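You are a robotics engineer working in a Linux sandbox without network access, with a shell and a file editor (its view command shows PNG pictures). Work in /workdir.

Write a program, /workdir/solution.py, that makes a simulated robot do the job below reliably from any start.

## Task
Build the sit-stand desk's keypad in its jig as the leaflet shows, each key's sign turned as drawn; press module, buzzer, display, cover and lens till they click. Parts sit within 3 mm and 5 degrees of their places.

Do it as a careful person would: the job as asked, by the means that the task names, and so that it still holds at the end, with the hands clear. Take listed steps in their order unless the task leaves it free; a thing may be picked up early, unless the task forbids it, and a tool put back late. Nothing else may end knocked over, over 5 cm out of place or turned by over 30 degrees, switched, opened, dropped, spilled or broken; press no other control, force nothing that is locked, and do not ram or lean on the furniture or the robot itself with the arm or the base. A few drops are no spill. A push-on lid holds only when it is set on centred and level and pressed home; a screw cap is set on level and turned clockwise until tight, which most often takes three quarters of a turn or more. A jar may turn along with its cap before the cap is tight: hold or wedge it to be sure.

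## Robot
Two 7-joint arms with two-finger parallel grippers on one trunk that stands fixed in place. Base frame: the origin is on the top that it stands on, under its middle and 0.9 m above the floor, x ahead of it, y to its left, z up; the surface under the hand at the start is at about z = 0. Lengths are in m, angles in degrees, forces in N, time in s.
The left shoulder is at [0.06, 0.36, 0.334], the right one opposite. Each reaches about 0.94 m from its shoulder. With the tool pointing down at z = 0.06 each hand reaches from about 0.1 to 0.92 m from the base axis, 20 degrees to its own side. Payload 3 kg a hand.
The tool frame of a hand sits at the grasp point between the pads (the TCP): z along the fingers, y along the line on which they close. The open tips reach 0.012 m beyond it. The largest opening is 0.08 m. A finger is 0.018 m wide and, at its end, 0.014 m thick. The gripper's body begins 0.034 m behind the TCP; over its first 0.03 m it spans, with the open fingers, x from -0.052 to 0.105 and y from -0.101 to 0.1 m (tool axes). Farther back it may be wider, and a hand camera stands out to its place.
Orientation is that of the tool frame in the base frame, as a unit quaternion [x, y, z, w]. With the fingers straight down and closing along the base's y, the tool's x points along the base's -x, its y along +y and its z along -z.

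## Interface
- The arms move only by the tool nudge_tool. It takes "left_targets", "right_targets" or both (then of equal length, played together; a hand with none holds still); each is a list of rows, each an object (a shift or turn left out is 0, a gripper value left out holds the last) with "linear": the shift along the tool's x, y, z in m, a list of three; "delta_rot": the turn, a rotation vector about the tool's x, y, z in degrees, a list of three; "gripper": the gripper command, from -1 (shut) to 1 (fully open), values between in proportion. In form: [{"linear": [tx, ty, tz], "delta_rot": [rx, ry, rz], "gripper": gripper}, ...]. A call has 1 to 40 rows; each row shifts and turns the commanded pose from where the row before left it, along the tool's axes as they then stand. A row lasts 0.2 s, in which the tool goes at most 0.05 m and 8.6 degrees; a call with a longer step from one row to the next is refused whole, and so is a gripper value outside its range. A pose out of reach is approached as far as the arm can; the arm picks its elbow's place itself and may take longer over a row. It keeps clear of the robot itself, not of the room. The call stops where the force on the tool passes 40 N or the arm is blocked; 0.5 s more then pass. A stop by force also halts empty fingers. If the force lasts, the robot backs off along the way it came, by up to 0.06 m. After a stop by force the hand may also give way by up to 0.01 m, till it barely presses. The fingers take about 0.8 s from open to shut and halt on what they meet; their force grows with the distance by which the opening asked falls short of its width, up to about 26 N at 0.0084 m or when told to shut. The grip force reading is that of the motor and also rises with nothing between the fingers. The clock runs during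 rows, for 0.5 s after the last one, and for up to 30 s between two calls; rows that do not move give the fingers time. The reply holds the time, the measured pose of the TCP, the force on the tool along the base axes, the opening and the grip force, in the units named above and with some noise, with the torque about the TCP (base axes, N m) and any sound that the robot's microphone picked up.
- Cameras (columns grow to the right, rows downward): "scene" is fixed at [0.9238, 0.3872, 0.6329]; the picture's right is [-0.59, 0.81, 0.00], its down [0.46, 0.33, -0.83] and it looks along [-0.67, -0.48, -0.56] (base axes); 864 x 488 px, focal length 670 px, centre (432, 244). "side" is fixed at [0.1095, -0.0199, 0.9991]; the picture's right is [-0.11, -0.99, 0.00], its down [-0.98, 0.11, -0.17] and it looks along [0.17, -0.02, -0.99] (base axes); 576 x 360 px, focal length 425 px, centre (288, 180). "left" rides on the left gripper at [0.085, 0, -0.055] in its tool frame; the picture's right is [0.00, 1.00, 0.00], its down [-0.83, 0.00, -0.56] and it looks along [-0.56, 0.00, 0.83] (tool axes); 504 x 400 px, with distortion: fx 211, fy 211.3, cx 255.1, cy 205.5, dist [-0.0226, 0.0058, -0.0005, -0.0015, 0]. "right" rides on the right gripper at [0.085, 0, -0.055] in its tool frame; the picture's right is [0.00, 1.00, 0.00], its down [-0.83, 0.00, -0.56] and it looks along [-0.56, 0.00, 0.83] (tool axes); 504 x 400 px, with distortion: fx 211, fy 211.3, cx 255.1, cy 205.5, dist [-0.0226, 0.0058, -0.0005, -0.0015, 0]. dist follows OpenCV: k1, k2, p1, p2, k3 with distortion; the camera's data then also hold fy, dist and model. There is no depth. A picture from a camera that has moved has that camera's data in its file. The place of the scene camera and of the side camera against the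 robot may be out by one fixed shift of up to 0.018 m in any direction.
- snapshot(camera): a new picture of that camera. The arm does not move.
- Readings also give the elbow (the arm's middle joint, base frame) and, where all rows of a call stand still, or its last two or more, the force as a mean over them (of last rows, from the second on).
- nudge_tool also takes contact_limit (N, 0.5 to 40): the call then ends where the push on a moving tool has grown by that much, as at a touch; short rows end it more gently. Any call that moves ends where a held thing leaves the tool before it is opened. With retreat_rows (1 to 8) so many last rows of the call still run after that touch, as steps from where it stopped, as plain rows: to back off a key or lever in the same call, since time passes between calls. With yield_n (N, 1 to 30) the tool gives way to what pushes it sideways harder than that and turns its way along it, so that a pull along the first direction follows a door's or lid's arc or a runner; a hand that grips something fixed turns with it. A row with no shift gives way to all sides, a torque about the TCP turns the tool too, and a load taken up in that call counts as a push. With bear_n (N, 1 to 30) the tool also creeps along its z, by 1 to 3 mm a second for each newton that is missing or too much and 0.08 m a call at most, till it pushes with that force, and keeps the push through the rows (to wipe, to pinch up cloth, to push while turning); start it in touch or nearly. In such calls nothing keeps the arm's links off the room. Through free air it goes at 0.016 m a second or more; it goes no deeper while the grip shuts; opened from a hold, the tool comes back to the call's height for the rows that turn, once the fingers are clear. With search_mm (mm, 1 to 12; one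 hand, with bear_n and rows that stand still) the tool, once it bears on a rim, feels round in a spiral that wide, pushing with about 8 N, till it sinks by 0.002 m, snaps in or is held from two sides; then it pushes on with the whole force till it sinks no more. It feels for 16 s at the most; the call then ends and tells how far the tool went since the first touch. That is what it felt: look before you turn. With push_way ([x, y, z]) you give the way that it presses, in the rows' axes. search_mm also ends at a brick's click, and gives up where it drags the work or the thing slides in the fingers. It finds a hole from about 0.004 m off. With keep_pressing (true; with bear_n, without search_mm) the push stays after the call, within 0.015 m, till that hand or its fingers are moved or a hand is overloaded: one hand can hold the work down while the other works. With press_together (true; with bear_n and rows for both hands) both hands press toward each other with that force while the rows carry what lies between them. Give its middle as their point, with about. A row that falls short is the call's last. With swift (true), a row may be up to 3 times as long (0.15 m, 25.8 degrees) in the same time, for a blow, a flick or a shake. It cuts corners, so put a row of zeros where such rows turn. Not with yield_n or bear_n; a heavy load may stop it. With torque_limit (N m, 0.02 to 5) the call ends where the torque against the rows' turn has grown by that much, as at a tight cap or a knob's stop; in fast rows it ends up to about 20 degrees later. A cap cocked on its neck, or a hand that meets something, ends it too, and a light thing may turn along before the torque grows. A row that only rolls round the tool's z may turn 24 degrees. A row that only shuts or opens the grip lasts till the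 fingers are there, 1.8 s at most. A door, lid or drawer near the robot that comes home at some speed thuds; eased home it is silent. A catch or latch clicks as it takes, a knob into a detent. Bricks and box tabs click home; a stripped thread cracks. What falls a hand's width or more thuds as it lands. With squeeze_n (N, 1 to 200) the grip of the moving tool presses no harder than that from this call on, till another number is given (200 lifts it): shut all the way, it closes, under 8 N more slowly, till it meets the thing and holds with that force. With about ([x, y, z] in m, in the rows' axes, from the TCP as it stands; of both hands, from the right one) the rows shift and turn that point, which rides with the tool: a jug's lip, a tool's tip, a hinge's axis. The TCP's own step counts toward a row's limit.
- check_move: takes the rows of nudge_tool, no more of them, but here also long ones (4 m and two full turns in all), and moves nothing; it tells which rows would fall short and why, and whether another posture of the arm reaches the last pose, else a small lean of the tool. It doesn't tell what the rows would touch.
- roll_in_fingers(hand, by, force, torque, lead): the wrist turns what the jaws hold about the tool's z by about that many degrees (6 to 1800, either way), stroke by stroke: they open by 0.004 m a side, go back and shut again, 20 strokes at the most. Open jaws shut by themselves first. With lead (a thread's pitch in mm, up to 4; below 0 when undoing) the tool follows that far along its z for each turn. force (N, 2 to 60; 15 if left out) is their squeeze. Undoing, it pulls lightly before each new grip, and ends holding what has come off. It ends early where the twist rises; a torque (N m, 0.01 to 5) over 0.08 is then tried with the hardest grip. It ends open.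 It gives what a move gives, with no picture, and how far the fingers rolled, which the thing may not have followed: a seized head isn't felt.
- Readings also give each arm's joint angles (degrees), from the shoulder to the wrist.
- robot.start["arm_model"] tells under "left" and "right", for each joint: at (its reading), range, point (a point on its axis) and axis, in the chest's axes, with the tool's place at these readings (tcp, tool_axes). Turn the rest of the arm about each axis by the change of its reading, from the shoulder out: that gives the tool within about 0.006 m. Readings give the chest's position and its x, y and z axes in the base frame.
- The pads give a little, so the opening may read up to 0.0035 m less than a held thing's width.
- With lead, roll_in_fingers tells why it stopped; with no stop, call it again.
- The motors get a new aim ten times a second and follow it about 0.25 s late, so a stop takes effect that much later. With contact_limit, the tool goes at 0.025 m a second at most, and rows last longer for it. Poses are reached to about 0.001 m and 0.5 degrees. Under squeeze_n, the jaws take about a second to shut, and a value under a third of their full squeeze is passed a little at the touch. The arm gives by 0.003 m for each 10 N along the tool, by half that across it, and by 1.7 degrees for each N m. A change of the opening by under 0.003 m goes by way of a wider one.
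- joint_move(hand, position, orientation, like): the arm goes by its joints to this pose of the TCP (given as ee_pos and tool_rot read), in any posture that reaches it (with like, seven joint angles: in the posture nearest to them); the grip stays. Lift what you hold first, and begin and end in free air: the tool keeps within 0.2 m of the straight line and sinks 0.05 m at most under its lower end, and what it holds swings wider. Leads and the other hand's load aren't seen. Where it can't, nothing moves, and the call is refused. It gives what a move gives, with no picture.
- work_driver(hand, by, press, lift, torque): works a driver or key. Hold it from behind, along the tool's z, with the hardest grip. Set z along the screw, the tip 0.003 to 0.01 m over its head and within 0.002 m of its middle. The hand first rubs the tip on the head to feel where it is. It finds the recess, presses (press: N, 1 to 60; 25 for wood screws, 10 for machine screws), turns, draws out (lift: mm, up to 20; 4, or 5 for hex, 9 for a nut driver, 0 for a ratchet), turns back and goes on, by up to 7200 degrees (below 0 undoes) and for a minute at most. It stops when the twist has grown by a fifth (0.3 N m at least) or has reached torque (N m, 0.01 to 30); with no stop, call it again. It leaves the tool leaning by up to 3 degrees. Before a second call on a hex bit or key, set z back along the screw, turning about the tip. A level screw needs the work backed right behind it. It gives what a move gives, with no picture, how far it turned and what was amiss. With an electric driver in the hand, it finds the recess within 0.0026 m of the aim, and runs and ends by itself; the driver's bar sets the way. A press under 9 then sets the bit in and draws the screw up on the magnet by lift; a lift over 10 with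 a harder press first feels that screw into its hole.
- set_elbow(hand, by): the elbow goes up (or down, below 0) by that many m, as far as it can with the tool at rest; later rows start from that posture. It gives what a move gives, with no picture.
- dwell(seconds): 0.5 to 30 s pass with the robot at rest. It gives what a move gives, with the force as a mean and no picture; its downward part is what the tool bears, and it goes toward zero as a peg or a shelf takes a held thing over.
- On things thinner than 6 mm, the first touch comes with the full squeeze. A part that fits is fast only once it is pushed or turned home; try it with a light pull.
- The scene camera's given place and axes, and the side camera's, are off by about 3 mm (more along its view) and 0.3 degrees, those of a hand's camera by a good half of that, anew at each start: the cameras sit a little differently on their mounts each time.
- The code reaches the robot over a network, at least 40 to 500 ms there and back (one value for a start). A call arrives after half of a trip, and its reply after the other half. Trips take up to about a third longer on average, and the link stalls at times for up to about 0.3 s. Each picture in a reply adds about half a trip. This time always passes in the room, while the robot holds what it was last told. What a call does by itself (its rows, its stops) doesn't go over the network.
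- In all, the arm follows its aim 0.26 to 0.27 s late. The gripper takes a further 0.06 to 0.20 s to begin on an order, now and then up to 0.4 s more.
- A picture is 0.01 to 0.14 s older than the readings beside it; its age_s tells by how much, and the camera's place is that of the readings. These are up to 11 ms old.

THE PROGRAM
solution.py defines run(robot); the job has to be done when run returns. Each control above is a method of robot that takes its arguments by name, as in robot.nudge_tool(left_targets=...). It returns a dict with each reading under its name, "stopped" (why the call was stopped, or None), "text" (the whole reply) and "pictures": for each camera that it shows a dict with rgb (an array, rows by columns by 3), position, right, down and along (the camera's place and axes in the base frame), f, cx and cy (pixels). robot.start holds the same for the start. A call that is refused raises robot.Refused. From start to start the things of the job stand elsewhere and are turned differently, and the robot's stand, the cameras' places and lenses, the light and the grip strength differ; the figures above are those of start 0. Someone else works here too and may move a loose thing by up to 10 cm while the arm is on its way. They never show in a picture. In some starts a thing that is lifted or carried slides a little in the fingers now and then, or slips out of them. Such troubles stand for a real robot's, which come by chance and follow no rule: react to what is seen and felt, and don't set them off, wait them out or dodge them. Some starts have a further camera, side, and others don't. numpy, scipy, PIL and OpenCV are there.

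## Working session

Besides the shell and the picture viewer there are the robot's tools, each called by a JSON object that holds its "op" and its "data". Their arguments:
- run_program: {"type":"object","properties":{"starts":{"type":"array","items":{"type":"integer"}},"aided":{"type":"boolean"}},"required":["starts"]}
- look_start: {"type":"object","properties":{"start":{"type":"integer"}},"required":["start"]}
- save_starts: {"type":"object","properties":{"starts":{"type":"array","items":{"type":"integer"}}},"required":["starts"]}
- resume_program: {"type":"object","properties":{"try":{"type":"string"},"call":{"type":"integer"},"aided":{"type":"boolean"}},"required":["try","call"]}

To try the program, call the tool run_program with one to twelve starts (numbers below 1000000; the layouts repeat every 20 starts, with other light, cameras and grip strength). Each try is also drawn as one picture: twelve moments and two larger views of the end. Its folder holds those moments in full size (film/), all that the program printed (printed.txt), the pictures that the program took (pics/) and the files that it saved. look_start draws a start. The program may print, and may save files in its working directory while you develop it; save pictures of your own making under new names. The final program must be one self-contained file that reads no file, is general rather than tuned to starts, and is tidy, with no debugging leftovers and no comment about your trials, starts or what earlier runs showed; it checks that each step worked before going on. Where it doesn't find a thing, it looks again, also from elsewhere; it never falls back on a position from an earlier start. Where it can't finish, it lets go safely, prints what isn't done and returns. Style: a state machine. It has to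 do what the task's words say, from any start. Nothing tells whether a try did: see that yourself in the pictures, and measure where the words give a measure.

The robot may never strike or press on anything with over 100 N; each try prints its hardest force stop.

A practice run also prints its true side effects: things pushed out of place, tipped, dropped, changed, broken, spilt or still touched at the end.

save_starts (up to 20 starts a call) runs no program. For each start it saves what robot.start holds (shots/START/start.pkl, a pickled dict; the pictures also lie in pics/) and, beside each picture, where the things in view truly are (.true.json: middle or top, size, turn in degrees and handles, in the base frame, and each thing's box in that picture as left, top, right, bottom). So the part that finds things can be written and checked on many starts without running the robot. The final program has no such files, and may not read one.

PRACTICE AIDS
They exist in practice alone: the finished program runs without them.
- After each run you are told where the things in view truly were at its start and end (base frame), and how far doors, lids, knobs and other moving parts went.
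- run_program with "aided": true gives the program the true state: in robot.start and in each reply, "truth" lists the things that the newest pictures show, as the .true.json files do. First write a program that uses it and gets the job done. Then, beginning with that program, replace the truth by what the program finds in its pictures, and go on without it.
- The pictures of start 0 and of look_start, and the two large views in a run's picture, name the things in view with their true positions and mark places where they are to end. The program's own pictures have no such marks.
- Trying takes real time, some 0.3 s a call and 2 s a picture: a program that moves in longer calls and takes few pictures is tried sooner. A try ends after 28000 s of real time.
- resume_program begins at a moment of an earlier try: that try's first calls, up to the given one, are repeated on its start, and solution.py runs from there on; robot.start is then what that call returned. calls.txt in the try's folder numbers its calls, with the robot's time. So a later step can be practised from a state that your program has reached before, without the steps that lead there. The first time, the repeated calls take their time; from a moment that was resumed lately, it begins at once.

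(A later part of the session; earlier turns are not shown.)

```bash
cd /workdir && cat src/g_plan.py
```

```text
# ---------------------------------------------------------------- planning grasps and routes

HOVER = 35 * MM                 # how far from a grasp the hand stops to look
CORRIDOR = (1, 0.6, 0.4, 0.25, 0.12)        # shares of that way, at which it is checked for room
CARRY_HEIGHT = 46 * MM          # of the lowest point of hand and load
LEAST_HEIGHT = 34 * MM          # the same, where the arm has no room to rise
PITCHES = np.arange(-26, 51, 2)
LEANS = (0, -26, -18, -10, 10, 20, 30, 38, 44, 49)
DEPTHS = (6, 8.5, 10, 11.2, 12.2, 13)       # mm from a thing's middle back to the TCP
SLIPS = (0, -15, 15, -30, 30, -45, 45)      # mm by which the pads may sit off a long thing's middle
WIDEST = 0.066
PAD = 9 * MM                    # half the width of a finger


@dataclass(eq=False)
class Plan:
    arm: Arm
    thing: Thing
    grasp: np.ndarray
    cost: float
    risk: float = 0                     # the share of the cost that comes of a poor hold or a strained arm
    spares: tuple = (14, 7)             # mm by which the fingers may open wider than the thing
    opening: float = 0                  # of the fingers as they come down
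    seat: np.ndarray = None             # the thing's pose on the keypad; None if it is only to be laid down better
    seating: np.ndarray = None          # the tool's pose as it puts the thing in
    handle: float = 0                   # the width of the handle by which the thing is taken, if any

    @property
    def tools(self):
        return [self.grasp] if self.seat is None else [self.seating, self.grasp]


def upright_grasp(kind, yaw, slip=0):
    """The tool's pose in the frame of a part that it holds from above, some mm off its middle."""
    return tool_pose((0, 0, kind.tips * MM + TIP), yaw) @ make_pose(slip * MM * X)


def grip_of(thing, tool):
    """The thing's pose in the tool frame once the pads have squared it."""
    grip = inverse(tool) @ thing.pose
    axes = grip[:3, :3].T
    if thing.kind.body.round and abs(axes[2, 1]) < 0.7:
        axis = Y - axes[2] * axes[2, 1]
    else:
        axis = max([*axes, *-axes], key=lambda axis: axis[1])
    rotation, centre = turn(swing(axis, Y)), apply(grip, thing.kind.shape.centre)
    return make_pose(centre * [1, 0, 1] - rotation @ centre, rotation) @ grip


def width_in(kind, grip):
    """How wide a thing is between the pads."""
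    points = apply(grip, kind.shape.skin)
    between = (np.abs(points[:, 0]) < PAD) & (points[:, 2] < TIP)
    return 2 * np.abs(points[between, 1]).max(initial=0)


def bite_in(kind, grip):
    """How far inside their rims both pads touch a thing."""
    x, y, z = apply(grip, kind.sides).T
    inside = np.minimum(PAD - np.abs(x), TIP - z)
    return min(inside[y > y.max() - 0.1 * MM].max(), inside[y < y.min() + 0.1 * MM].max())


def best_pitch(grip):
    """The pitch at which the hand lays a held thing down most nearly upright, and the tilt that remains."""
    ups = np.sin(np.radians(PITCHES)) * grip[0, 2] - np.cos(np.radians(PITCHES)) * grip[2, 2]
    tilts = np.degrees(np.arccos(np.clip(ups, -1, 1)))
    best = (tilts + 0.2 * np.abs(PITCHES)).argmin()
    return PITCHES[best], tilts[best]


def inward(pose):
    """The pose moved to the open middle of the work place."""
    return make_pose((0.37, np.clip(pose[1, 3], -0.2, 0.2), pose[2, 3]), pose[:3, :3])


def closing_lines(thing):
    """The directions along which the fingers can close on a thing, each with a cost."""
    axes = thing.pose[:3, :3].T
    if not thing.kind.body.round:
        exact = [axis for axis, size in zip(axes, thing.kind.shape.size) if size < WIDEST]
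    elif abs(axes[2, 2]) > 0.8:
        exact = [turn(axes[2], angle) @ axes[0] for angle in range(0, 180, 15)]
    else:
        exact = [unit(np.cross(Z, axes[2])), axes[2]]
    lines = []
    for line in exact:
        level = unit(line * [1, 1, 0])
        if abs(line[2]) < 0.55:
            lines.append((line, 0.0))
        if abs(line[2]) < 0.55 and thing.kind is not BOARD:     # which is so thin that it would fold up
            lines += [(level, 1.0)] * int(abs(line[2]) > 0.1)
            if not thing.kind.body.round or abs(axes[2, 2]) <= 0.8:
                lines += [(turn(Z, skew) @ level, 4.0) for skew in (-18, 18)]
    return lines


def holds_on(thing):
    """Plain tool poses in which the pads close on a thing, each with a cost."""
    kind = thing.kind
    point = apply(thing.pose, kind.body.pose[:3, 3])
    floor = apply(thing.pose, kind.shape.skin)[:, 2].min() - RISER * (kind in RISERS)
    for (line, cost), sign, pitch in itertools.product(closing_lines(thing), (1, -1), LEANS if kind.small else (0,)):
        across = sign * line
        along = turn(across, pitch) @ unit(across * across[2] - Z)
        front = np.cross(across, along)
        middle = make_pose(point + 0.8 * PAD * front * front[2], np.c_[front, across, along])
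        for slip, depth in itertools.product((0,) if kind.small else SLIPS, DEPTHS):
            grasp = middle @ make_pose(np.array([slip, 0, -depth]) * MM)
            if grasp[2, 3] + TIP * along[2] - PAD * abs(front[2]) > floor - 2 * MM:
                yield grasp, cost + abs(pitch) / 60 + depth / 50 + abs(slip) / 30


def rate_hold(kind, grip):
    """The cost of the tilt with which a held thing comes down, and the risk of too small a bite."""
    laying, tilt = best_pitch(grip)
    bite = bite_in(kind, grip) / MM
    return max(0, tilt - 15) / 5 + abs(laying) / 60, max(0, 3.5 + kind.body.round - bite) + 8 * max(0, 1.7 - bite)


class Planner:
    """Finds grasps, places and routes that touch nothing."""

    def __init__(self, bench, arms):
        self.bench, self.arms = bench, arms

    def fits(self, tool, opening, obstacles, held=None, grip=None, margin=0.4 * MM):
        return is_clear(apply(tool, hand_points(opening, held, grip)), obstacles, margin)

    def opening_for(self, plan, obstacles):
        """How far to open the fingers for a plan's grasp; None if there is no room for it."""
        thing, grasp = plan.thing, plan.grasp
        width = plan.handle or width_in(thing.kind, inverse(grasp) @ thing.pose)
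        own = [] if plan.handle else thing.blocks()
        for opening in width + np.array(plan.spares) * MM:
            if (opening <= FULL_OPENING and self.fits(grasp, opening, obstacles + own)
                    and all(self.fits(backed_off(grasp, share * HOVER), opening, obstacles) for share in CORRIDOR)):
                closed = plan.handle or width_in(thing.kind, grip_of(thing, grasp))
                if all(self.fits(grasp, less, obstacles) for less in np.linspace(closed, width, 3)):
                    return opening
        return None

    def detour(self, arm, grasp):
        """The cost of getting to a grasp from where the arm is."""
        distance, angle = gap_between(arm.pose, backed_off(grasp, HOVER))
        if distance < 0.012 and angle < 12:
            return -1.5 + angle / 20
        return 0.5 * distance + angle / 500 + 0.4 * arm.resting

    def has_room(self, step, tool, width):
        """Whether the hand can let a part go at its place."""
        lifted = shifted(tool, Z * MM * max(0, step.floor + 1 - step.kind.tips))
        return 0 < width < WIDEST and self.fits(lifted, width + 6 * MM, self.bench.obstacles())

    def seatings(self, step):
        """The tool poses in which the hand has room to put a part in, by their yaw and slip on the part."""
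        kind, place = step.kind, self.bench.place_of(step)
        if self.bench.is_buried(step):
            return {}
        grasps = {(yaw, slip): upright_grasp(kind, yaw, slip)
                  for yaw in range(0, 360, 90 if kind.period else 30) for slip in ((0, -3, 3) if kind.small else SLIPS)}
        return {key: place @ grasp for key, grasp in grasps.items()
                if self.has_room(step, place @ grasp, width_in(kind, inverse(grasp)))}

    def plans(self, step, things):
        """Series of plans that bring a step on, from the plainest to the riskiest."""
        seatings = self.seatings(step)
        direct = self.direct_plans(step, things, seatings)
        yield self.with_room(direct)
        if not seatings:
            place = Thing(step.kind, self.bench.place_of(step))
            things = [thing for thing in self.bench.loose if thing.distance_to(place) < 0.03]
        plain, tight = cache(self.shifting_plans), cache(self.tight_plans)

        def within(risk, make_plans, things, *more):
            return [plan for thing in things for plan in make_plans(thing, *more) if plan.risk < risk]

        for risk in (4, 12):
            if step.kind.small or not seatings or risk > 4 or any(tilt_of(thing.pose) > 5 for thing in things):
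                yield self.with_room(within(risk, plain, things))
                yield self.with_room(within(risk, tight, things))
            others = self.in_the_way(direct + within(risk, plain, things) + within(risk, tight, things, True))
            yield self.with_room(within(risk, plain, others))
            yield self.with_room(within(risk, tight, others))

    def with_room(self, plans):
        """Those of the plans for whose grasp there is room, the best first."""
        obstacles, things_on = cache(self.bench.obstacles), cache(self.bench.things_on)
        for plan in sorted(plans, key=lambda plan: plan.cost):
            plan.opening = not things_on(plan.thing) and self.opening_for(plan, obstacles(plan.thing))
            if plan.opening:
                yield plan

    def in_the_way(self, plans):
        """The fewest and smallest loose things that have to go before there is room for one of the plans."""
        fixed, things_on = self.bench.fixtures(), cache(self.bench.things_on)
        hopeful = (plan for plan in sorted(plans, key=lambda plan: plan.cost) if self.opening_for(plan, fixed))
        crowds = [[other for other in self.bench.loose if other is not plan.thing
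                   and (other in things_on(plan.thing) or not self.opening_for(plan, other.blocks(MM)))]
                  for plan in itertools.islice(hopeful, 30)]
        return min(filter(None, crowds), default=[],
                   key=lambda crowd: sum(other.kind.shape.size[0] + len(things_on(other)) for other in crowd))

    def direct_plans(self, step, things, seatings):
        """Plans in which the hand takes a part and puts it straight in.

        Where room is short, the hand grips a little higher or off the middle, or sets down aside of a long part.
        """
        kind, plans = step.kind, []
        offsets = [np.array([0, aside, -lift]) for aside in ((0,) if kind.small else (0, -7, 7, -11, 11))
                   for lift in (0, 0.8, 1.6)]
        for arm in self.arms:
            efforts = {key: arm.effort(tool) + 0.5 * (key[0] % 180 != 0) for key, tool in seatings.items()}
            easiest = sorted((key for key in efforts if efforts[key] < 10), key=efforts.get)
            for thing, yaw, slip in itertools.product([thing for thing in things if tilt_of(thing.pose) < 35],
                                                      range(0, 360, 90 if kind.period else 15),
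                                                      {slip for _, slip in easiest}):
                grasp = thing.pose @ upright_grasp(kind, yaw, slip)
                strain = arm.strain(grasp, kind.shape.size[1] + 10 * MM)
                cost = strain + self.detour(arm, grasp) + abs(slip) / (2.5 if kind.small else 15)
                keys = [key for key in easiest if key[1] == slip and (key[0] - yaw) % (kind.period or 1) == 0]
                plans += [Plan(arm, thing, grasp @ make_pose(offset * MM), cost + efforts[key] + np.abs(offset) @ [0, 0.2, 1],
                               seat=step.pose @ flat_pose(NEITHER, key[0] - yaw), seating=seatings[key])
                          for key in keys[:4] if strain < 4 for offset in offsets]
        return plans

    def handle_plans(self, thing):
        """Plans in which the fingers come down on a long part's face, and take it by a handle there."""
        plans = []
        for (at, yaw, tips, width), more, arm in itertools.product(HANDLES.get(thing.kind, ()), (0, 180), self.arms):
            grasp = thing.pose @ tool_pose((at * MM, 0, tips * MM + TIP), yaw + more)
            strain = arm.strain(grasp, (width + 11) * MM)
            cost = strain + self.detour(arm, grasp) + abs(at) / 30 + (yaw % 90 != 0)
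            plans.append(Plan(arm, thing, grasp, cost, strain, (11, 7), handle=width * MM))
        return plans if tilt_of(thing.pose) < 50 else []

    def shifting_plans(self, thing):
        """Plans in which the hand takes a thing any way it can, to lay it down free and more upright."""
        plans = self.handle_plans(thing)
        for grasp, cost in holds_on(thing):
            tilt, risk = rate_hold(thing.kind, grip_of(thing, grasp))
            for arm in self.arms:
                strain = arm.strain(grasp, thing.kind.shape.size[1] + 14 * MM)
                plans.append(Plan(arm, thing, grasp, cost + tilt + risk + strain + self.detour(arm, grasp), risk + strain))
        return plans

    def tight_plans(self, thing, alone=False):
        """Shifting plans for a small thing in a tight spot, or for that spot without the other loose things.

        From each side, the grasp with the most room is sought. The pads may hold the thing by their rim, and the
        hand may be set aside of it, so that one finger sweeps it to the middle as the fingers close.
        """
        kind, centre = thing.kind, thing.centre
        obstacles = [block for block in (self.bench.fixtures() if alone else self.bench.obstacles(but=thing))
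                     if block.distance(centre[None])[0] < 0.18]

        def plans_at(values):
            yaw, pitch, slip, aside, depth, spare = values
            aside -= np.clip(aside, -15, 15)        # so that the search also finds the plain, centred grasp
            grasp = tool_pose(centre, yaw, pitch) @ make_pose(np.array([slip, aside, -depth]) * MM)
            grip, loose = grip_of(thing, grasp), inverse(grasp) @ thing.pose
            opening, closed = width_in(kind, loose) + spare * MM, width_in(kind, grip)
            points = np.r_[hand_points(opening), finger_skin(round(closed / MM))]
            room = min(clearance(apply(grasp, points), obstacles, 1.5 * MM), FULL_OPENING + 1.5 * MM - opening) / MM
            cost, risk = rate_hold(kind, grip)
            risk += (abs(aside) / 30 + (aside != 0) * (0.5 + risk) + max(0, 8 - spare) / 3
                     + 1.5 - room + 20 * max(0, 0.6 - room) + (gap_between(grip, loose)[1] / 15) ** 2
                     + max(self.arms[0].crowding(grasp, width) for width in (opening, closed)))
            efforts = [min(arm.effort(grasp), 30) for arm in self.arms]
            return [Plan(arm, thing, grasp, cost / 3 + risk + effort, risk + effort, (spare,))
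                    for arm, effort in zip(self.arms, efforts)]

        plans = []
        for yaw in range(0, 360, 60) if kind.small else ():
            ranges = [(yaw, yaw + 60), (-32, 58), (-14, 10), (-48, 48), (4, 15), (3, 10)]
            best = differential_evolution(lambda values: min(plan.cost for plan in plans_at(values)), ranges,
                                          maxiter=40, popsize=7, tol=0, seed=0, polish=False)
            plans += plans_at(best.x)
        for plan in plans:
            plan.cost += self.detour(plan.arm, plan.grasp)
        return plans

    def layings(self, arm, held, grip, opening):
        """Tool poses that lay a held thing down on a free spot of the mat, the best first."""
        bench, shape = self.bench, held.kind.shape
        spots = np.array([[x, y, MAT_TOP + 4 * MM] for x in np.arange(0.22, 0.47, 0.015)
                          for y in np.arange(-0.36, 0.37, 0.02)])
        room = np.min([block.distance(spots) for block in bench.solids() + bench.risers + [bench.leaflet]]
                      + [-bench.mat.distance(spots - Z) + 0.01], axis=0)
        worth = np.minimum(room, 0.06) - 0.1 * np.abs(spots[:, :2] - (0.36, 0.05 * arm.sign)).sum(1)
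        spots = [spots[i] for i in np.argsort(-worth) if room[i] > shape.size[1] / 2 + 0.012]
        things = [block for block in bench.obstacles() if block is not TABLE and block is not bench.mat]
        points = hand_points(opening + 0.01, held, grip)
        if held.kind in bench.stands and not held.kind.small:
            tools = [bench.stands[held.kind] @ flat_pose(NEITHER, yaw) @ inverse(grip) for yaw in (0, 180)]
            yield from sorted((tool for tool in tools if is_clear(apply(tool, points) + 5 * MM * Z, things, 3 * MM)),
                              key=arm.effort)
        for pitch in best_pitch(grip)[0] * np.array([1, 0.8, 0.5]):
            turned = [tool_pose(NEITHER, yaw, pitch) for yaw in range(0, 360, 30 if held.kind.small else 90)]
            turned = [shifted(tool, -np.r_[apply(tool @ grip, shape.centre)[:2], apply(tool, points)[:, 2].min()])
                      for tool in turned]
            for spot in spots:
                tools = [shifted(tool, spot - 4 * MM * Z) for tool in turned]
                tools = [tool for tool in tools if arm.effort(tool) < 2.5
                         and bench.mat.distance(apply(tool @ grip, shape.skin) - Z).max() < -3 * MM
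                         and is_clear(apply(tool, points), things, 3 * MM)]
                yield from sorted(tools, key=arm.effort)[:2]

    def is_free_way(self, arm, start, goals, points, margin=4 * MM):
        obstacles = self.bench.obstacles()
        return all(is_clear(apply(pose, points), obstacles, margin) for pose in arm.path(start, goals, 0.025, 12)[:-1])

    def routes(self, arm, goal, opening, held=None, grip=None):
        """Lists of poses by which the hand gets to a goal, the lowest and shortest first."""
        points = hand_points(opening, held, grip)

        def raised(pose, height):
            return shifted(pose, Z * max(0, height - apply(pose, points)[:, 2].min()))

        for height in CARRY_HEIGHT + np.array([0, 0.03, 0.09]) + 0.02 * (held is not None and not held.kind.small):
            first, last = raised(arm.aim, height), raised(goal, height)
            ways = [[first, *by_way, last]
                    for by_way in ([], [inward(first)], [inward(last)], [inward(first), inward(last)])]
            if not all(np.array_equal(arm.roomy(pose), pose) for pose in (first, last)):
                ways.insert(0, [raised(arm.aim, LEAST_HEIGHT), arm.roomy(first), arm.roomy(last), raised(goal, LEAST_HEIGHT)])
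            for way in ways:
                if self.is_free_way(arm, way[0], way[1:], points):
                    yield [*way, goal]
```

```bash
cd /workdir && sed -n 1,300p src/h_job.py
```

```text
# ---------------------------------------------------------------- the job

# Where each hand's camera looks straight down from, for the left arm; the right one is its mirror image.
SURVEY_SPOTS = [(0.36, 0.38), (0.26, 0.28), (0.23, 0.19), (0.23, 0.08), (0.23, -0.03),
                (0.41, -0.03), (0.41, 0.08), (0.41, 0.19), (0.41, 0.30)]
SCAN_SHIFTS = (0.0, -0.025, 0.025, 0.05)        # of these spots, each time that they are gone over
OVERHEAD = 34       # the pitch at which the camera looks straight down
SAME_POSE, LIKE_POSE, ROUGH_POSE = (2 * MM, 3), (4 * MM, 20), (20 * MM, 45)      # in distance and degrees
COVERS = {FRAME: (DOME,), COVER: (ARROW, SIT, STAND)}


class State(Enum):
    CLEAR_VIEW = auto()
    FIND_LEAFLET = auto()
    SURVEY = auto()
    NEXT_STEP = auto()
    REVIEW = auto()
    SEARCH = auto()
    CHOOSE_GRASP = auto()
    RECONSIDER = auto()
    INSPECT = auto()
    PICK = auto()
    CARRY = auto()
    INSERT = auto()
    LAY_DOWN = auto()
    CHECK = auto()
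    PRESS = auto()
    RECOVER = auto()
    LEAVE = auto()
    END = auto()


# How often a state may come up within one step, and how many steps may be begun, before the job gives up.
LIMITS = {State.NEXT_STEP: 2 * len(STEPS), State.SURVEY: 3, State.SEARCH: 24, State.RECONSIDER: 4,
          State.INSPECT: 30, State.INSERT: 12, State.LAY_DOWN: 12, State.CHECK: 16, State.RECOVER: 12}


class Job:
    """The state machine. Each state is a method of the same name that returns the next state."""

    def __init__(self, robot):
        self.sounds = []                    # of catches, since the step began
        self.arms = [Arm(robot, side, self.sounds) for side in ('right', 'left')]
        self.bench = Bench()
        self.planner = Planner(self.bench, self.arms)
        self.step = self.plan = None
        self.held = self.grip = None        # the thing in the hand, and its pose in the tool frame
        self.inspected = None               # the thing that was last measured from close by
        self.placed = None                  # the thing that lies at the step's place and is yet to be checked
        self.astray = None                  # where a thing was last, if it has just gone missing
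        self.barred = []                    # arms and tool poses that went wrong or are out of reach
        self.unmovable = []                 # things for which there was no other spot
        self.reviewed = False               # whether the parts that the step will cover are known to lie right
        self.sag = 0.0                      # how far the held thing seems to have slid toward the fingertips
        self.scans = self.looks = self.misses = self.presses = 0
        self.scan_shifts = itertools.cycle(SCAN_SHIFTS)
        self.visits = Counter()

    def run(self):
        state = State.CLEAR_VIEW
        while state is not State.END:
            self.visits[state] += 1
            if self.visits[state] > LIMITS.get(state, np.inf):
                state = State.LEAVE
            try:
                state = getattr(self, state.name.lower())()
            except Trouble as trouble:
                print(f'{self.step.kind.name if self.step else "Preparing"}: {trouble}')
                state = State.RECOVER

    @property
    def latched(self):
        """Whether the step's part has clicked home, and has not popped out of its catch since."""
        return bool(self.sounds) and self.sounds[-1] != 'pop'

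    # -------- moving and looking

    def use(self, arm):
        """Puts the other arm out of the way."""
        if arm is not self.arm:
            self.park()
            self.arm = arm
            arm.stand_back(0)

    def park(self):
        if not self.arm.resting:
            self.loosen()
            self.travel(self.arm.rest)

    def go(self, *goals, **options):
        if not self.arm.move(*goals, **options):
            raise Trouble(self.arm.stopped or 'the hand did not arrive')

    def reach(self, goal):
        """Takes the hand to a goal by the first free route that the arm can follow. Tells whether it got there."""
        arm = self.arm
        for failed in range(3):
            routes = self.planner.routes(arm, goal, arm.width, self.held, self.grip)
            route = next((route for route in itertools.islice(routes, failed, 6) if arm.can_reach(*route)), None)
            if route is None:
                break
            if arm.move(*route):
                return True
            if arm.stopped:
                raise Trouble(arm.stopped)
        return False

    def travel(self, goal):
        if not self.reach(goal):
            self.unwind()
            if not self.reach(goal):
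                raise Trouble('no free way for the hand')

    def unwind(self):
        """Works the hand up and out into the open as far as the arm lets it, and there takes up an easy posture."""
        arm, points = self.arm, hand_points(self.arm.width, self.held, self.grip)
        middle = tool_pose((0.38, 0.15 * arm.sign, 0.3), 0)
        onward = [lambda pose: shifted(pose, 0.05 * Z), arm.roomy, inward,
                  lambda pose: make_pose(middle[:3, 3], pose[:3, :3])]
        for further in onward * 2:
            goal = further(arm.aim)
            if (gap_between(arm.aim, middle)[0] > 0.05 and gap_between(arm.aim, goal)[0] > 5 * MM
                    and self.planner.is_free_way(arm, arm.aim, [goal, goal], points, MM)):
                arm.move(goal)
        if arm.pose[2, 3] > 0.15:
            arm.move_by_joints(middle)

    def loosen(self):
        if self.arm.wound_up:
            self.unwind()

    def can_work_at(self, tool):
        arm, above = self.arm, backed_off(tool, HOVER)
        idle = next(other for other in self.arms if other is not arm)
        if idle.resting and np.linalg.norm((apply(tool, -WRIST_BACK * Z) - idle.shoulder)[:2]) < 0.2:
            idle.stand_back(110)
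        return any(arm.can_reach(by_way(arm.aim), by_way(above), above, tool) for by_way in (arm.roomy, inward))

    def is_barred(self, plan):
        return (plan.seat is None and plan.thing in self.unmovable
                or any(arm is plan.arm and np.less(gap_between(pose, tool), near).all()
                       for arm, pose, near in self.barred for tool in plan.tools))

    def is_in_reach(self, plan):
        self.use(plan.arm)
        for tool in [plan.grasp] if self.inspected is plan.thing else plan.tools:
            if not self.can_work_at(tool):
                self.barred.append((plan.arm, tool, SAME_POSE))
                return False
        return True

    def look_from(self, poses):
        """A picture from the first of the poses that the hand can take; the list is empty if there is none."""
        for pose in poses:
            if (self.arm.strain(pose, self.arm.width) < 3
                    and self.planner.fits(pose, self.arm.width, self.bench.obstacles(), margin=5 * MM)
                    and self.can_work_at(pose) and self.reach(pose)):
                return [self.arm.look()]
        return []

    def look_at(self, point, pitch):
        yaw = self.arm.wrist(self.arm.aim)[0]
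        return self.look_from(looking_at(point, yaw + more, pitch, 0.14) for more in (0, 90, -90))

    def second_look(self, point, tool):
        """A picture of a point from another side than the camera has with the tool at a pose."""
        yaw, lean, _ = self.arm.wrist(tool)
        pitch = lean @ turn(Z, yaw) @ Y
        pitches = [other for other in ((25, 10, 0, 40, -10) if pitch < 15 else (0, 10, -10, 25, 40))
                   if abs(other - pitch) > 18]
        poses = [looking_at(point, yaw + more, other, distance)
                 for more in (0, 30, -30) for other in pitches for distance in (0.14, 0.17)]
        return self.look_from(poses + [backed_off(tool, 2.5 * HOVER)])

    def scan(self):
        """Pictures of the whole work place, taken by both hands."""
        views, shift = [], next(self.scan_shifts)
        for arm in sorted(self.arms, key=lambda arm: arm.resting):
            self.use(arm)
            arm.open_to(FULL_OPENING, 0.01)
            own = []
            for x, y in SURVEY_SPOTS:
                own += self.look_from(looking_at((x + more, (y + shift) * arm.sign, 0), -90 * arm.sign, OVERHEAD, 0.21)
                                      for more in (0, 0.03, 0.06, -0.03))
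            if own:
                arm.mount.balance(own)
            views += own
        if not views:
            raise Trouble('the hands cannot look over the work place')
        return views

    def look_around(self, point):
        self.arm.open_to(FULL_OPENING, 0.03)
        yaws = self.arm.wrist(self.arm.aim)[0], -90 * self.arm.sign
        return [view for shift in (0.05 * Y, -0.05 * Y)
                for view in self.look_from(looking_at(point + shift + more * X, yaw, OVERHEAD, 0.17)
                                           for more in (0, -0.05, 0.05) for yaw in yaws)]

    def calibrate(self):
        """Measures the jig and how the working hand's camera sits, from several sides."""
        arm, bench, views = self.arm, self.bench, []
        for yaw, pitch, distance in ((90, 30, 0.16), (90, 0, 0.13), (180, 0, 0.13), (0, -10, 0.15), (0, 30, 0.16)):
            views += self.look_from([looking_at(bench.jig[:3, 3], -yaw * arm.sign, pitch, distance)])
        fit = fit_shape(JIG.shape, bench.jig, views, (5, 5, 0.1, 0.1, 0.1, 2), (8, 6, 4, 3, 2, 1.5), mount=arm.mount)
        if len(views) < 2 or fit.score < 0.65 - 0.05 * self.visits[State.SURVEY]:
            raise Trouble('the jig cannot be measured')
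        return fit.pose

    # -------- states: getting to know the work place

    def clear_view(self):
        for arm in self.arms:
            self.arm = arm
            arm.stand_back(0)
            x, y, z = arm.pose[:3, 3]
            self.go(tool_pose((x, y, max(z, 0.35)), 0), tool_pose((min(x, 0.38), y, 0.35), 0), arm.rest)
            arm.open_to(FULL_OPENING)
        return State.FIND_LEAFLET

    def find_leaflet(self):
        for arm, pitch in itertools.product(self.arms, (-10, -20)):
            self.use(arm)
            views = [view for y in (0.12, -0.08)
                     for view in self.look_from([tool_pose((0.34, y * arm.sign, 0.22), 0, pitch)])]
            self.bench.leaflet = len(views) == 2 and locate_leaflet(*views) or None
            if self.bench.leaflet:
                return State.SURVEY
        print('The leaflet is not to be seen.')
        return State.LEAVE

    def survey(self):
        bench = self.bench
        views = self.scan()
        bench.mat = locate_mat(views)
        bench.jig = bench.mat and bench.find_jig(views)
        if bench.jig is None:
            return State.SURVEY
        jigs = []
        for arm in sorted(self.arms, key=lambda arm: arm.resting):
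            self.use(arm)
            jigs.append(self.calibrate())
        bench.jig = flat_pose([*np.mean(jigs, axis=0)[:2, 3], JIG_TOP], np.mean([yaw_of(jig) for jig in jigs]))
        for view in views:
            view.remount()
        bench.mat = locate_mat(views)
        bench.search(views, layers=[0])
        return State.NEXT_STEP

    def next_step(self):
        self.step = next((step for step in STEPS if step not in self.bench.built), None)
        self.visits = Counter({State.NEXT_STEP: self.visits[State.NEXT_STEP]})
        self.sounds.clear()
        self.barred, self.unmovable, self.scans, self.presses = [], [], 0, 0
        self.bench.least = FOUND
        if self.step is None:
            return State.LEAVE
        self.loosen()
        self.reviewed = False
        return State.CHOOSE_GRASP

    def review(self):
        """Looks over the parts that only lie in their places, before the next one covers them."""
        bench, arm, self.reviewed = self.bench, self.arm, True
        steps = [step for step in bench.built if step.kind in COVERS[self.step.kind]]
        middle = np.mean([bench.place_of(step)[:3, 3] for step in steps], axis=0)
        arm.open_to(FULL_OPENING, 0.03)
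        views = self.look_at(middle, OVERHEAD) + self.look_at(middle, 5)
        for step in steps if views else ():
            thing = bench.measure_placed(step, views)
            if thing.score < 0.3 or np.greater(bench.offset(step, thing), (2.5 * MM, 2.5 * MM, 8)).any():
                print(f'{step.kind.name}: it is no longer in its place')
                del bench.built[step]
                bench.loose += [thing] * (thing.score > FOUND)
        return State.CHOOSE_GRASP if all(step in bench.built for step in steps) else State.NEXT_STEP

    def search(self):
        """Looks for the missing parts: around where one went astray, or else everywhere."""
        bench, point = self.bench, self.astray
        self.astray = self.inspected = None
        if point is None and self.scans == len(SCAN_SHIFTS):
            print(f'The {self.step.kind.name} is not to be found.')
            return State.LEAVE
        self.loosen()
        if point is None:
            bench.least = FOUND - 0.03 * self.scans
            self.scans += 1
            views = self.scan()
        else:
            views = self.look_around(point)
        if views:
            bench.drop_vanished(views)
            if point is None and self.scans % 2 == 0:
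                bench.mistaken.clear()
            bench.search(views)
        return State.CHOOSE_GRASP

    # -------- states: taking a part
```

```bash
cd /workdir && sed -n 300,600p src/h_job.py
```

```text
    # -------- states: taking a part

    def choose_grasp(self):
        bench, step = self.bench, self.step
        things = [thing for thing in bench.loose if thing.kind is step.kind]
        if not things or self.astray is not None or bench.missing() and not self.visits[State.SEARCH]:
            return State.SEARCH
        for thing in things:
            if self.presses == 0 and bench.is_on_place(step, thing) and self.look_at(thing.centre, 10):
                self.placed = thing
                return State.CHECK
        if step.kind in COVERS and not self.reviewed and not bench.is_buried(step):
            return State.REVIEW
        for plans in self.planner.plans(step, things):
            for plan in itertools.islice(itertools.filterfalse(self.is_barred, plans), 20):
                if self.is_in_reach(plan):
                    self.plan = plan
                    distance, angle = gap_between(self.arm.pose, backed_off(plan.grasp, HOVER))
                    ready = self.inspected is plan.thing and distance < 0.012 and angle < 12
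                    return State.PICK if ready else State.INSPECT
        self.astray = things[0].centre
        return State.RECONSIDER

    def reconsider(self):
        """With no way to take a part, starts afresh: from an easy posture, and with a new look at it."""
        print(f'{self.step.kind.name}: there is no way to take it')
        self.unwind()
        self.bench.loose = [thing for thing in self.bench.loose if thing.kind is not self.step.kind]
        self.barred, self.scans = [], 0
        return State.SEARCH

    def inspect(self):
        plan, arm, bench = self.plan, self.arm, self.bench
        thing, hover = plan.thing, backed_off(plan.grasp, HOVER)
        self.inspected = None
        arm.open_to(plan.opening, 4 * MM)
        views = self.second_look(thing.centre, plan.grasp)
        if not self.reach(hover):
            self.barred.append((arm, plan.grasp, SAME_POSE))
            if not views:
                self.unwind()
            return State.CHOOSE_GRASP
        views.append(arm.look())
        known, before = [thing, *bench.loose], thing.pose
        bench.measure(thing, views)
        bench.drop_vanished(views[-1:])
        self.astray = next((other.centre for other in known if other not in bench.loose), None)
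        if thing in bench.loose:
            self.inspected, self.scans, self.looks = thing, 0, self.looks + 1
            confirmed = self.astray is None and np.less(gap_between(before, thing.pose), (MM, 4)).all()
            if self.looks > 2 and confirmed and self.is_in_reach(plan):
                return State.PICK
        return State.CHOOSE_GRASP

    def pick(self):
        plan, arm = self.plan, self.arm
        thing, self.inspected, self.looks = plan.thing, None, 0
        arm.open_to(plan.opening)
        self.go(backed_off(plan.grasp, HOVER))
        self.barred.append((arm, plan.grasp, LIKE_POSE))
        if not arm.feel(plan.grasp[:3, 2] * (HOVER - 8 * MM), limit=4, step=4 * MM):
            raise Trouble('the fingers met something on the way down')
        arm.settle(backed_off(plan.grasp, 8 * MM), gains=(0.7, 0.4))
        if arm.feel(plan.grasp[:3, 2] * 8 * MM, limit=4):
            for _ in range(4):
                if gap_between(arm.pose, plan.grasp)[0] > 0.9 * MM:
                    arm.settle(plan.grasp, gains=(0.5,))
        if gap_between(arm.pose, plan.grasp)[0] > 2.5 * MM:
            raise Trouble('the fingers did not get all the way down')
        bite = apply(thing.pose, thing.kind.shape.skin)[:, 2].max() - apply(plan.grasp, TIP * Z)[2]
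        if thing.kind is BOARD and (plan.handle or bite < 2 * MM):
            arm.feel(plan.grasp[:3, 2] * (4 * MM if plan.handle else 2.6 * MM - bite), limit=2, step=MM)
        width = plan.handle or width_in(thing.kind, grip_of(thing, arm.pose))
        arm.grip(width - 4 * MM)
        if not -4 * MM < arm.opening - width < (2 if plan.seat is not None else 6) * MM:
            if arm.opening > 2 * MM:
                arm.set_width(plan.opening)
            else:
                self.bench.forget(thing)
                self.astray = thing.centre
            raise Trouble('the fingers did not close on it')
        grip = inverse(plan.grasp) @ thing.pose if plan.handle else grip_of(thing, arm.pose)
        self.held, self.grip, arm.width = thing, grip, max(width, arm.opening)
        self.bench.loose.remove(thing)
        self.misses = self.presses = 0
        lifts = [12 * MM * way / way[2] for way in (Z, Z - plan.grasp[:3, 2], -plan.grasp[:3, 2])]
        lift = min(lifts, key=lambda lift: sum(arm.crowding(shifted(arm.aim, share * lift), width) for share in (0.5, 1)))
        if not arm.feel(lift, limit=8, step=4 * MM):
            raise Trouble(arm.stopped or 'it does not come up')
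        self.barred.pop()
        return State.LAY_DOWN if plan.seat is None else State.CARRY

    def reach_free_spot(self):
        layings = self.planner.layings(self.arm, self.held, self.grip, self.arm.width)
        return any(self.can_work_at(tool) and self.reach(shifted(tool, 12 * MM * Z))
                   for tool in itertools.islice(layings, 12))

    def lay_down(self):
        arm, held, bench = self.arm, self.held, self.bench
        if not self.reach_free_spot():
            self.unwind()
            if not self.reach_free_spot():
                print(f'{held.kind.name}: there is no free spot for it, so it goes back')
                self.unmovable.append(held)
                self.travel(shifted(held.pose @ inverse(self.grip), 12 * MM * Z))
        lowest = apply(arm.pose, hand_points(arm.width, held, self.grip))[:, 2].min()
        if arm.feel(-7 * MM * Z):
            arm.feel(-Z * (lowest - 4 * MM), step=MM)
        self.release(10 * MM)
        if tilt_of(held.pose) > 8:
            bench.loose.remove(held)
            self.astray = held.centre
        if self.visits[State.LAY_DOWN] % 4 == 0:
            self.unwind()
        self.barred = [(arm, pose, near) for arm, pose, near in self.barred if near is not SAME_POSE]
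        return State.CHOOSE_GRASP

    def release(self, spare):
        """Lets the held thing go, which makes it a loose thing again, and backs off as far as the arm can."""
        arm = self.arm
        self.held.pose = arm.pose @ self.grip
        self.bench.loose.append(self.held)
        self.held = None
        arm.set_width(arm.width + spare)
        arm.move(backed_off(arm.aim, HOVER), step=0.02)

    # -------- states: putting a part in

    def tool_goal(self):
        return self.bench.place_of(self.step) @ inverse(self.step.pose) @ self.plan.seat @ inverse(self.grip)

    def carry(self):
        arm, step = self.arm, self.step
        hover = shifted(self.tool_goal(), Z * (step.entry + 18) * MM)
        if gap_between(arm.pose, hover)[0] < 0.03:
            self.go(hover)
        else:
            self.travel(hover)
        view = arm.look()
        fit = self.measure_held(view)
        expected, centre = view.tool @ self.grip, step.kind.shape.centre
        distance, angle = gap_between(expected, fit.pose)
        if step.kind.small:
            rays = unit(np.array([apply(expected, centre), apply(fit.pose, centre)]) - view.eye)
            distance = np.linalg.norm(rays[1] - rays[0]) * np.linalg.norm(expected[:3, 3] - view.eye)
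        if abs(arm.opening - arm.width) > 4 * MM or fit.score < 0.25:
            raise Trouble('it is not in the fingers as it was')
        if distance > 1.7 * MM or angle > (10 if step.kind.small else 1):
            print(f'{step.kind.name}: it has slid in the fingers')
            self.grip = inverse(view.tool) @ fit.pose
            self.misses += 1
            can_go_on = (not step.kind.small and self.misses < 4 and angle < 15
                         and self.planner.has_room(step, self.tool_goal(), arm.width))
            return State.CARRY if can_go_on else State.LAY_DOWN
        self.sag = max(0.0, (apply(fit.pose, centre) - apply(expected, centre)) @ view.tool[:3, 2])
        self.bench.line_up(step.guide, [view], step.kind.shape.blocks_at(view.tool @ self.grip, 1 * MM))
        return State.INSERT

    def measure_held(self, view):
        """The held part as it sits in the fingers, between which it can only slide and pivot."""
        shape, axes, expected = self.held.kind.shape, view.tool[:3, :3], view.tool @ self.grip
        starts = [slide(shape, shape.turned(expected, turn(self.grip[1, :3], pitch)), [view], 6 * MM,
                        axes=(0.3 * axes[:, 0], axes[:, 2])).pose for pitch in (0, -3, 3, -7, 7, -14, 14)]
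        plain, *others = [fit_shape(shape, start, [view], (0.5, 0.2, 1.0, 0.1, 3, 0.1), (3, 2, 1.5), axes=axes)
                          for start in [expected, *starts]]
        return max([plain] + [fit for fit in others if fit.score > plain.score + 0.1], key=lambda fit: fit.score)

    def insert(self):
        arm, step = self.arm, self.step
        goal = self.tool_goal()
        rest = max(min(self.sag, 2 * MM), self.bench.place_of(step)[2, 3] + step.floor * MM - apply(goal, TIP * Z)[2])

        def is_above(height):
            return arm.holds and not self.latched and arm.pose[2, 3] - goal[2, 3] - rest > height

        def lower():
            arm.feel(Z * (goal[2, 3] - 3 * MM - arm.pose[2, 3]))

        above = shifted(goal, Z * (step.entry + 2) * MM)
        self.go(above, step=0.01)
        arm.settle(above)
        lower()
        for radius in (0.8 * MM, 1.4 * MM):
            if is_above(0.9 * MM):
                arm.wiggle(goal[:3, 3], radius)
                lower()
        if is_above(1.4 * MM) and step.kind is not DOME:
            arm.bear(8, search_mm=3)
        if is_above(1.4 * MM):
            print(f'{step.kind.name}: it does not go in')
            self.go(shifted(arm.aim, Z * (step.entry + 4) * MM), step=0.004)
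            self.misses += 1
            if self.misses < 2:
                return State.CARRY
            self.astray = self.bench.place_of(step)[:3, 3]
            return State.LAY_DOWN
        self.placed = self.held
        self.release(6 * MM)
        return State.CHECK

    def check(self):
        arm, step, bench = self.arm, self.step, self.bench
        place = bench.place_of(step)
        thing = bench.measure_placed(step, [arm.look()] + self.second_look(place[:3, 3], arm.aim))
        bench.loose.remove(self.placed)
        on_place = thing.score > 0.4 and bench.is_on_place(step, thing)
        home = on_place and np.less(bench.offset(step, thing)[1:], (1.5 * MM, 4.5)).all()
        elsewhere = thing.score > 0.6 and np.greater(bench.offset(step, thing), (3.5 * MM, 4 * MM, 8)).any()
        if self.latched and not elsewhere if step.clicks else home:
            bench.record(step, thing.pose if home else bench.place_of(step))
            return State.NEXT_STEP
        if on_place or thing.score > FOUND:
            bench.loose.append(thing)
            self.placed = thing
        else:
            self.astray = place[:3, 3]
        if on_place and self.presses < 3:
            return State.PRESS
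        raise Trouble('it is not home')

    def press(self):
        """Pushes a part home with the fingertips, no harder than it takes, since more can spring a catch again."""
        arm, step = self.arm, self.step
        size, place = step.kind.shape.size, self.bench.place_of(step)
        self.presses += 1
        arm.set_width(max(0.0, size[1] - 0.026) if size[1] > 0.03 else 0.0)
        yaw = min((yaw_of(place), yaw_of(place) + 180), key=lambda yaw: arm.effort(tool_pose(place[:3, 3], yaw)))
        for share in (0,) if step.kind.small else (0, -0.42, 0.42):
            top = tool_pose(apply(place, (share * size[0], 0, size[2] + TIP)), yaw)
            self.travel(shifted(top, 10 * MM * Z))
            heard = len(self.sounds)
            arm.feel(-14 * MM * Z)
            for force in (6, 10, 15, 22) if step.clicks else (6,):
                if len(self.sounds) == heard:
                    arm.bear(force)
            self.go(backed_off(arm.aim, HOVER), step=0.02)
            if self.latched:
                break
        arm.set_width(size[1] + 0.02)
        return State.CHECK

    # -------- states: when it goes wrong, and the end

    def recover(self):
        arm = self.arm
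        knocked = re.search('limit at|blocked', arm.stopped)
        if self.bench.jig is None or self.step is None:
            arm.move(backed_off(arm.aim, 0.02))
            return State.SURVEY if self.bench.leaflet else State.CLEAR_VIEW
        if self.held:
            arm.send([{}] * 3, arm.aim)
            if arm.holds:
                if knocked:
                    self.unwind()
                return State.LAY_DOWN
            self.held, self.astray, self.reviewed = None, arm.pose[:3, 3] * [1, 1, 0], False
            arm.set_width(arm.width + 6 * MM)
        elif knocked and self.plan:
            self.barred.append((arm, self.plan.grasp, ROUGH_POSE))
        if not arm.move(backed_off(arm.aim, max(0.0, CARRY_HEIGHT + TIP - arm.pose[2, 3])), step=0.01) or knocked:
            self.unwind()
        self.inspected = None
        return State.CHOOSE_GRASP

    def leave(self):
        arm = self.arm
        if self.held:
            arm.feel(-Z * arm.pose[2, 3])
            arm.set_width(arm.width + 8 * MM)
            self.held = None
            arm.move(backed_off(arm.aim, HOVER), step=0.02)
        try:
            self.park()
        except Trouble:
            arm.move(shifted(arm.aim, 0.1 * Z))
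        left = [step.kind.name for step in STEPS if step not in self.bench.built]
        print('Not done: ' + ', '.join(left) if left else 'The keypad is built.')
        return State.END


def run(robot):
    cv2.setNumThreads(1)
    Job(robot).run()
```

```bash
cd /workdir && cat dev/ed.py dev/srch.py dev/inject.py dev/mki.sh dev/mk.sh dev/build.sh dev/summ.py dev/lg.sh dev/rel.py
```

```text
def sub(path,old,new,count=1):
    s=open(path).read(); assert s.count(old)>=1,(path,old); open(path,'w').write(s.replace(old,new,count))
def between(path,a,b,new):
    s=open(path).read(); i=s.index(a); j=s.index(b,i+1) if b else len(s); open(path,'w').write(s[:i]+new+s[j:])
# searches replayed against the truth: python3 dev/srch.py OUT run[:start] ...
exec(open('/workdir/dev/surv.py').read().split("def job")[0])
def job(d):
    out=[]
    try: c=load(d); L=open(d+'/log.txt').read().split('\n')
    except Exception as e: return d+' '+str(e)
    heads=[(k,m.group(1),int(m.group(2))) for k,l in enumerate(L) for m in [re.match(r'([A-Z_]+) #(\d+)',l)] if m]; seen=0
    for (k,name,lo),(k2,_,end),(_,before,_) in zip(heads[1:],heads[2:],heads):
        if name!='SEARCH' or before!='CHOOSE_GRASP': continue
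        idx=[i for i in range(lo+1,end+1) if c[i][0]=='snapshot']; seen+=len(idx)>4
        if not idx or len(idx)>4 and seen>1: continue
        b,arms=bench_at(d,lo); V=[view_at(c,i,arms) for i in idx]; b.drop_vanished(V); known=list(b.loose); miss=b.missing()
        truth=list({(t['name'],tuple(t['centre'])):t for i in idx for t in c[i][2].get('truth') or [] if t['name'] in TR}.values())
        t0=time.time(); b.search(V); ba,_=bench_at(d,end)
        def J(t): return (judge(t,truth) or 'ok %s %.2f'%(t.kind.name,t.score))
        new=[J(t) for t in b.loose if t not in known]; old=[J(t) for t in ba.loose if not any(np.allclose(t.pose,o.pose) for o in known)]
        out.append('%s #%d v%d %.0fs miss %d\n      old %s\n      new %s'%(d[-12:],lo,len(V),time.time()-t0,len(miss),old,new) if old!=new or any('ok' not in x for x in new) or len(new)<len(miss) else '.')
    return '\n'.join(o for o in out if o!='.')+' [%d same]'%out.count('.') if out else ''
if __name__=='__main__':
    D=[d for a in sys.argv[2:] for d in sorted(_g.glob('/workdir/runs/'+(a.replace(':','_start') if ':' in a else a+'_*')))]
    with mp.Pool(2) as p, open(sys.argv[1],'w',buffering=1) as f:
        for r in p.imap(job,D): r and print(r,file=f)
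        print('done',file=f)


# ================= development only: lets parts fall on purpose, to practise the recovery
_carry = Job.carry
def _dropping_carry(self):
    arm, step = self.arm, self.step
    if not hasattr(self, 'rng'):
        self.rng = np.random.default_rng(int(abs(arm.robot.start['right_ee_pos'][0] * 1e4 + arm.robot.start['left_ee_pos'][1] * 1e7)))
        self.drops = Counter({i: int(p + self.rng.random()) for i, p in _CHANCE.items()})
    i = STEPS.index(step)
    if self.drops[i] > 0:
        self.drops[i] -= 1
        hover = shifted(self.tool_goal(), Z * (step.entry + 18) * MM)
        route = next((r for r in itertools.islice(self.planner.routes(arm, hover, arm.width, self.held, self.grip), 4) if arm.can_reach(*r)), None)
        poses = arm.path(arm.aim, route, 0.04) if route else []
        if 2 < len(poses) < 38:
            k = int(np.clip(len(poses) * self.rng.uniform(0.5, 1.15), 3, len(poses)))
            rows = arm.rows(arm.aim, poses[:k]); rows[k - 2]['gripper'] = min(1, 2 * (arm.width + 0.008) / FULL_OPENING - 1)
            arm.send(rows, poses[k - 1]); arm.send([{'gripper': -1}, {}], arm.aim)
            log('   INJECT', k, len(poses), [(t['name'], t['centre'], t['yaw'], t['tilt']) for t in REC.truth if t['name'].split()[-1][:3] == step.kind.name.split()[-1][:3] and 'blue' not in t['name'] and np.linalg.norm(np.array(t['centre'][:2]) - arm.pose[:2, 3]) < 0.1])
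            raise Trouble('DROP')
    return _carry(self)
Job.carry = _dropping_carry
_next_step = Job.next_step
def _short_next_step(self):
    state = _next_step(self)
    return State.LEAVE if len(self.bench.built) >= _LAST else state
Job.next_step = _short_next_step
#!/bin/bash
# usage: mki.sh "{step: expected drops}" steps
cd /workdir; printf "\n_CHANCE = $1\n_LAST = $2\n" > /tmp/chance.py; dev/build.sh src/[a-z]_*.py /tmp/chance.py dev/inject.py dev/trace.py dev/recorder.py
#!/bin/bash
cd /workdir; dev/build.sh src/[a-z]_*.py dev/trace.py dev/recorder.py
#!/bin/bash
# usage: build.sh [files after the library...]
cd /workdir; cat "$@" > solution.py; python3 -m py_compile solution.py && wc -l solution.py
# compact summary of runs: per step time, states, prints
import sys,re,glob
from collections import Counter
for d in [d for a in sys.argv[1:] for d in sorted(glob.glob(f'/workdir/runs/{a}*'))]:
    L=open(d+'/log.txt').read().split('\n'); print('==',d.split('/')[-1],L[-2] if len(L)>1 else '')
    cur=None; out=[]
    for i,l in enumerate(L):
        m=re.match(r'([A-Z_]+) #(\d+) t=([\d.]+) cpu=\d+ (\w+) ?(.*)',l)
        if m:
            if m[1]=='NEXT_STEP' or cur is None:
                if cur: cur['t1']=float(m[3])
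                cur=dict(t0=float(m[3]),t1=None,c=Counter(),name='survey',p=[],line=i+1,w=0,chk=0,placed=''); out.append(cur)
            elif m[5]: cur['name']=m[5]+'/'+m[4][0]
            cur['c'][m[1]]+=1; cur['t1']=float(m[3])
        elif cur:
            if l.startswith('PRINT'): cur['p'].append(f'L{i+1}:'+l[6:].split(': ',1)[-1][:48])
            elif l.startswith('   bear None 3'): cur['w']+=1
            elif l.startswith('   unwound'): cur['p'].append('unw')
            elif 'search_mm' in l: cur['w']+=10
            elif ' check]' in l: cur['chk']+=1
            elif l.startswith('Traceback'): cur['p'].append('CRASH '+' | '.join(x.strip() for x in L[i:] if x.strip())[-420:])
    s=[]
    for c in out:
        x={k:v for k,v in c['c'].items() if k in('SEARCH','LAY_DOWN','PRESS','RECOVER') or k in('INSPECT','INSERT','CARRY','SURVEY') and v>1}
        txt='%s %.0f'%(c['name'].replace('key ','').replace('circuit ','').replace('radio ','').replace(' key',''),c['t1']-c['t0'])+(' w%d'%c['w'] if c['w'] else '')+(' c%d'%c['chk'] if c['chk']>5 else '')
        if x or c['p']: txt+=' [L%d '%c['line']+' '.join(f'{k[:5]}{v}' for k,v in x.items())+(' '+'; '.join(c['p'][:5]) if c['p'] else '')+']'
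        s.append(txt)
    print('  '+', '.join(s))
#!/bin/bash
# usage: lg.sh run start from to
sed -n $3,$4p /workdir/runs/$1_start$2/log.txt | grep -v 'check\]' | grep -v -E "^   (feel|settle|guide|inhand)|^CHOOSE" | sed -E 's/ cpu=[0-9]+//; s/([0-9])\.[0-9][0-9] /\1 /g; s/ \(the readings.*//' | cut -c1-${5:-170}
# board relative to the tool: python3 dev/rel.py run:start a b name
exec(open('/workdir/dev/st.py').read())
c=load(rundir(sys.argv[1]))
for i in range(int(sys.argv[2]),int(sys.argv[3])+1):
    n,kw,r=c[i]
    if n!='nudge_tool': continue
    side='left' if 'left_targets' in kw else 'right'; T=tool_of(r,side)
    t=[t for t in r.get('truth') or [] if sys.argv[4] in t['name']]
    s=' '.join('%s yaw%.0f tilt%d z%s'%(np.round(apply(inverse(T),t['centre'])*1e3,1),t['yaw'],t['tilt'],np.round(np.array(t['foot_top_z'])*1e3)) for t in t[:1])
    print(i,len(kw[side+'_targets']),'t%.1f'%r['clock'],np.round(T[:3,3]*1e3,1),'%.0f'%yaw_of(T@make_pose(rotation=DOWN)),'o%.1f'%(r[side+'_opening']*1e3),'F',np.round(r[side+'_force'],1),s,(r.get('stopped') or '')[28:55])
```

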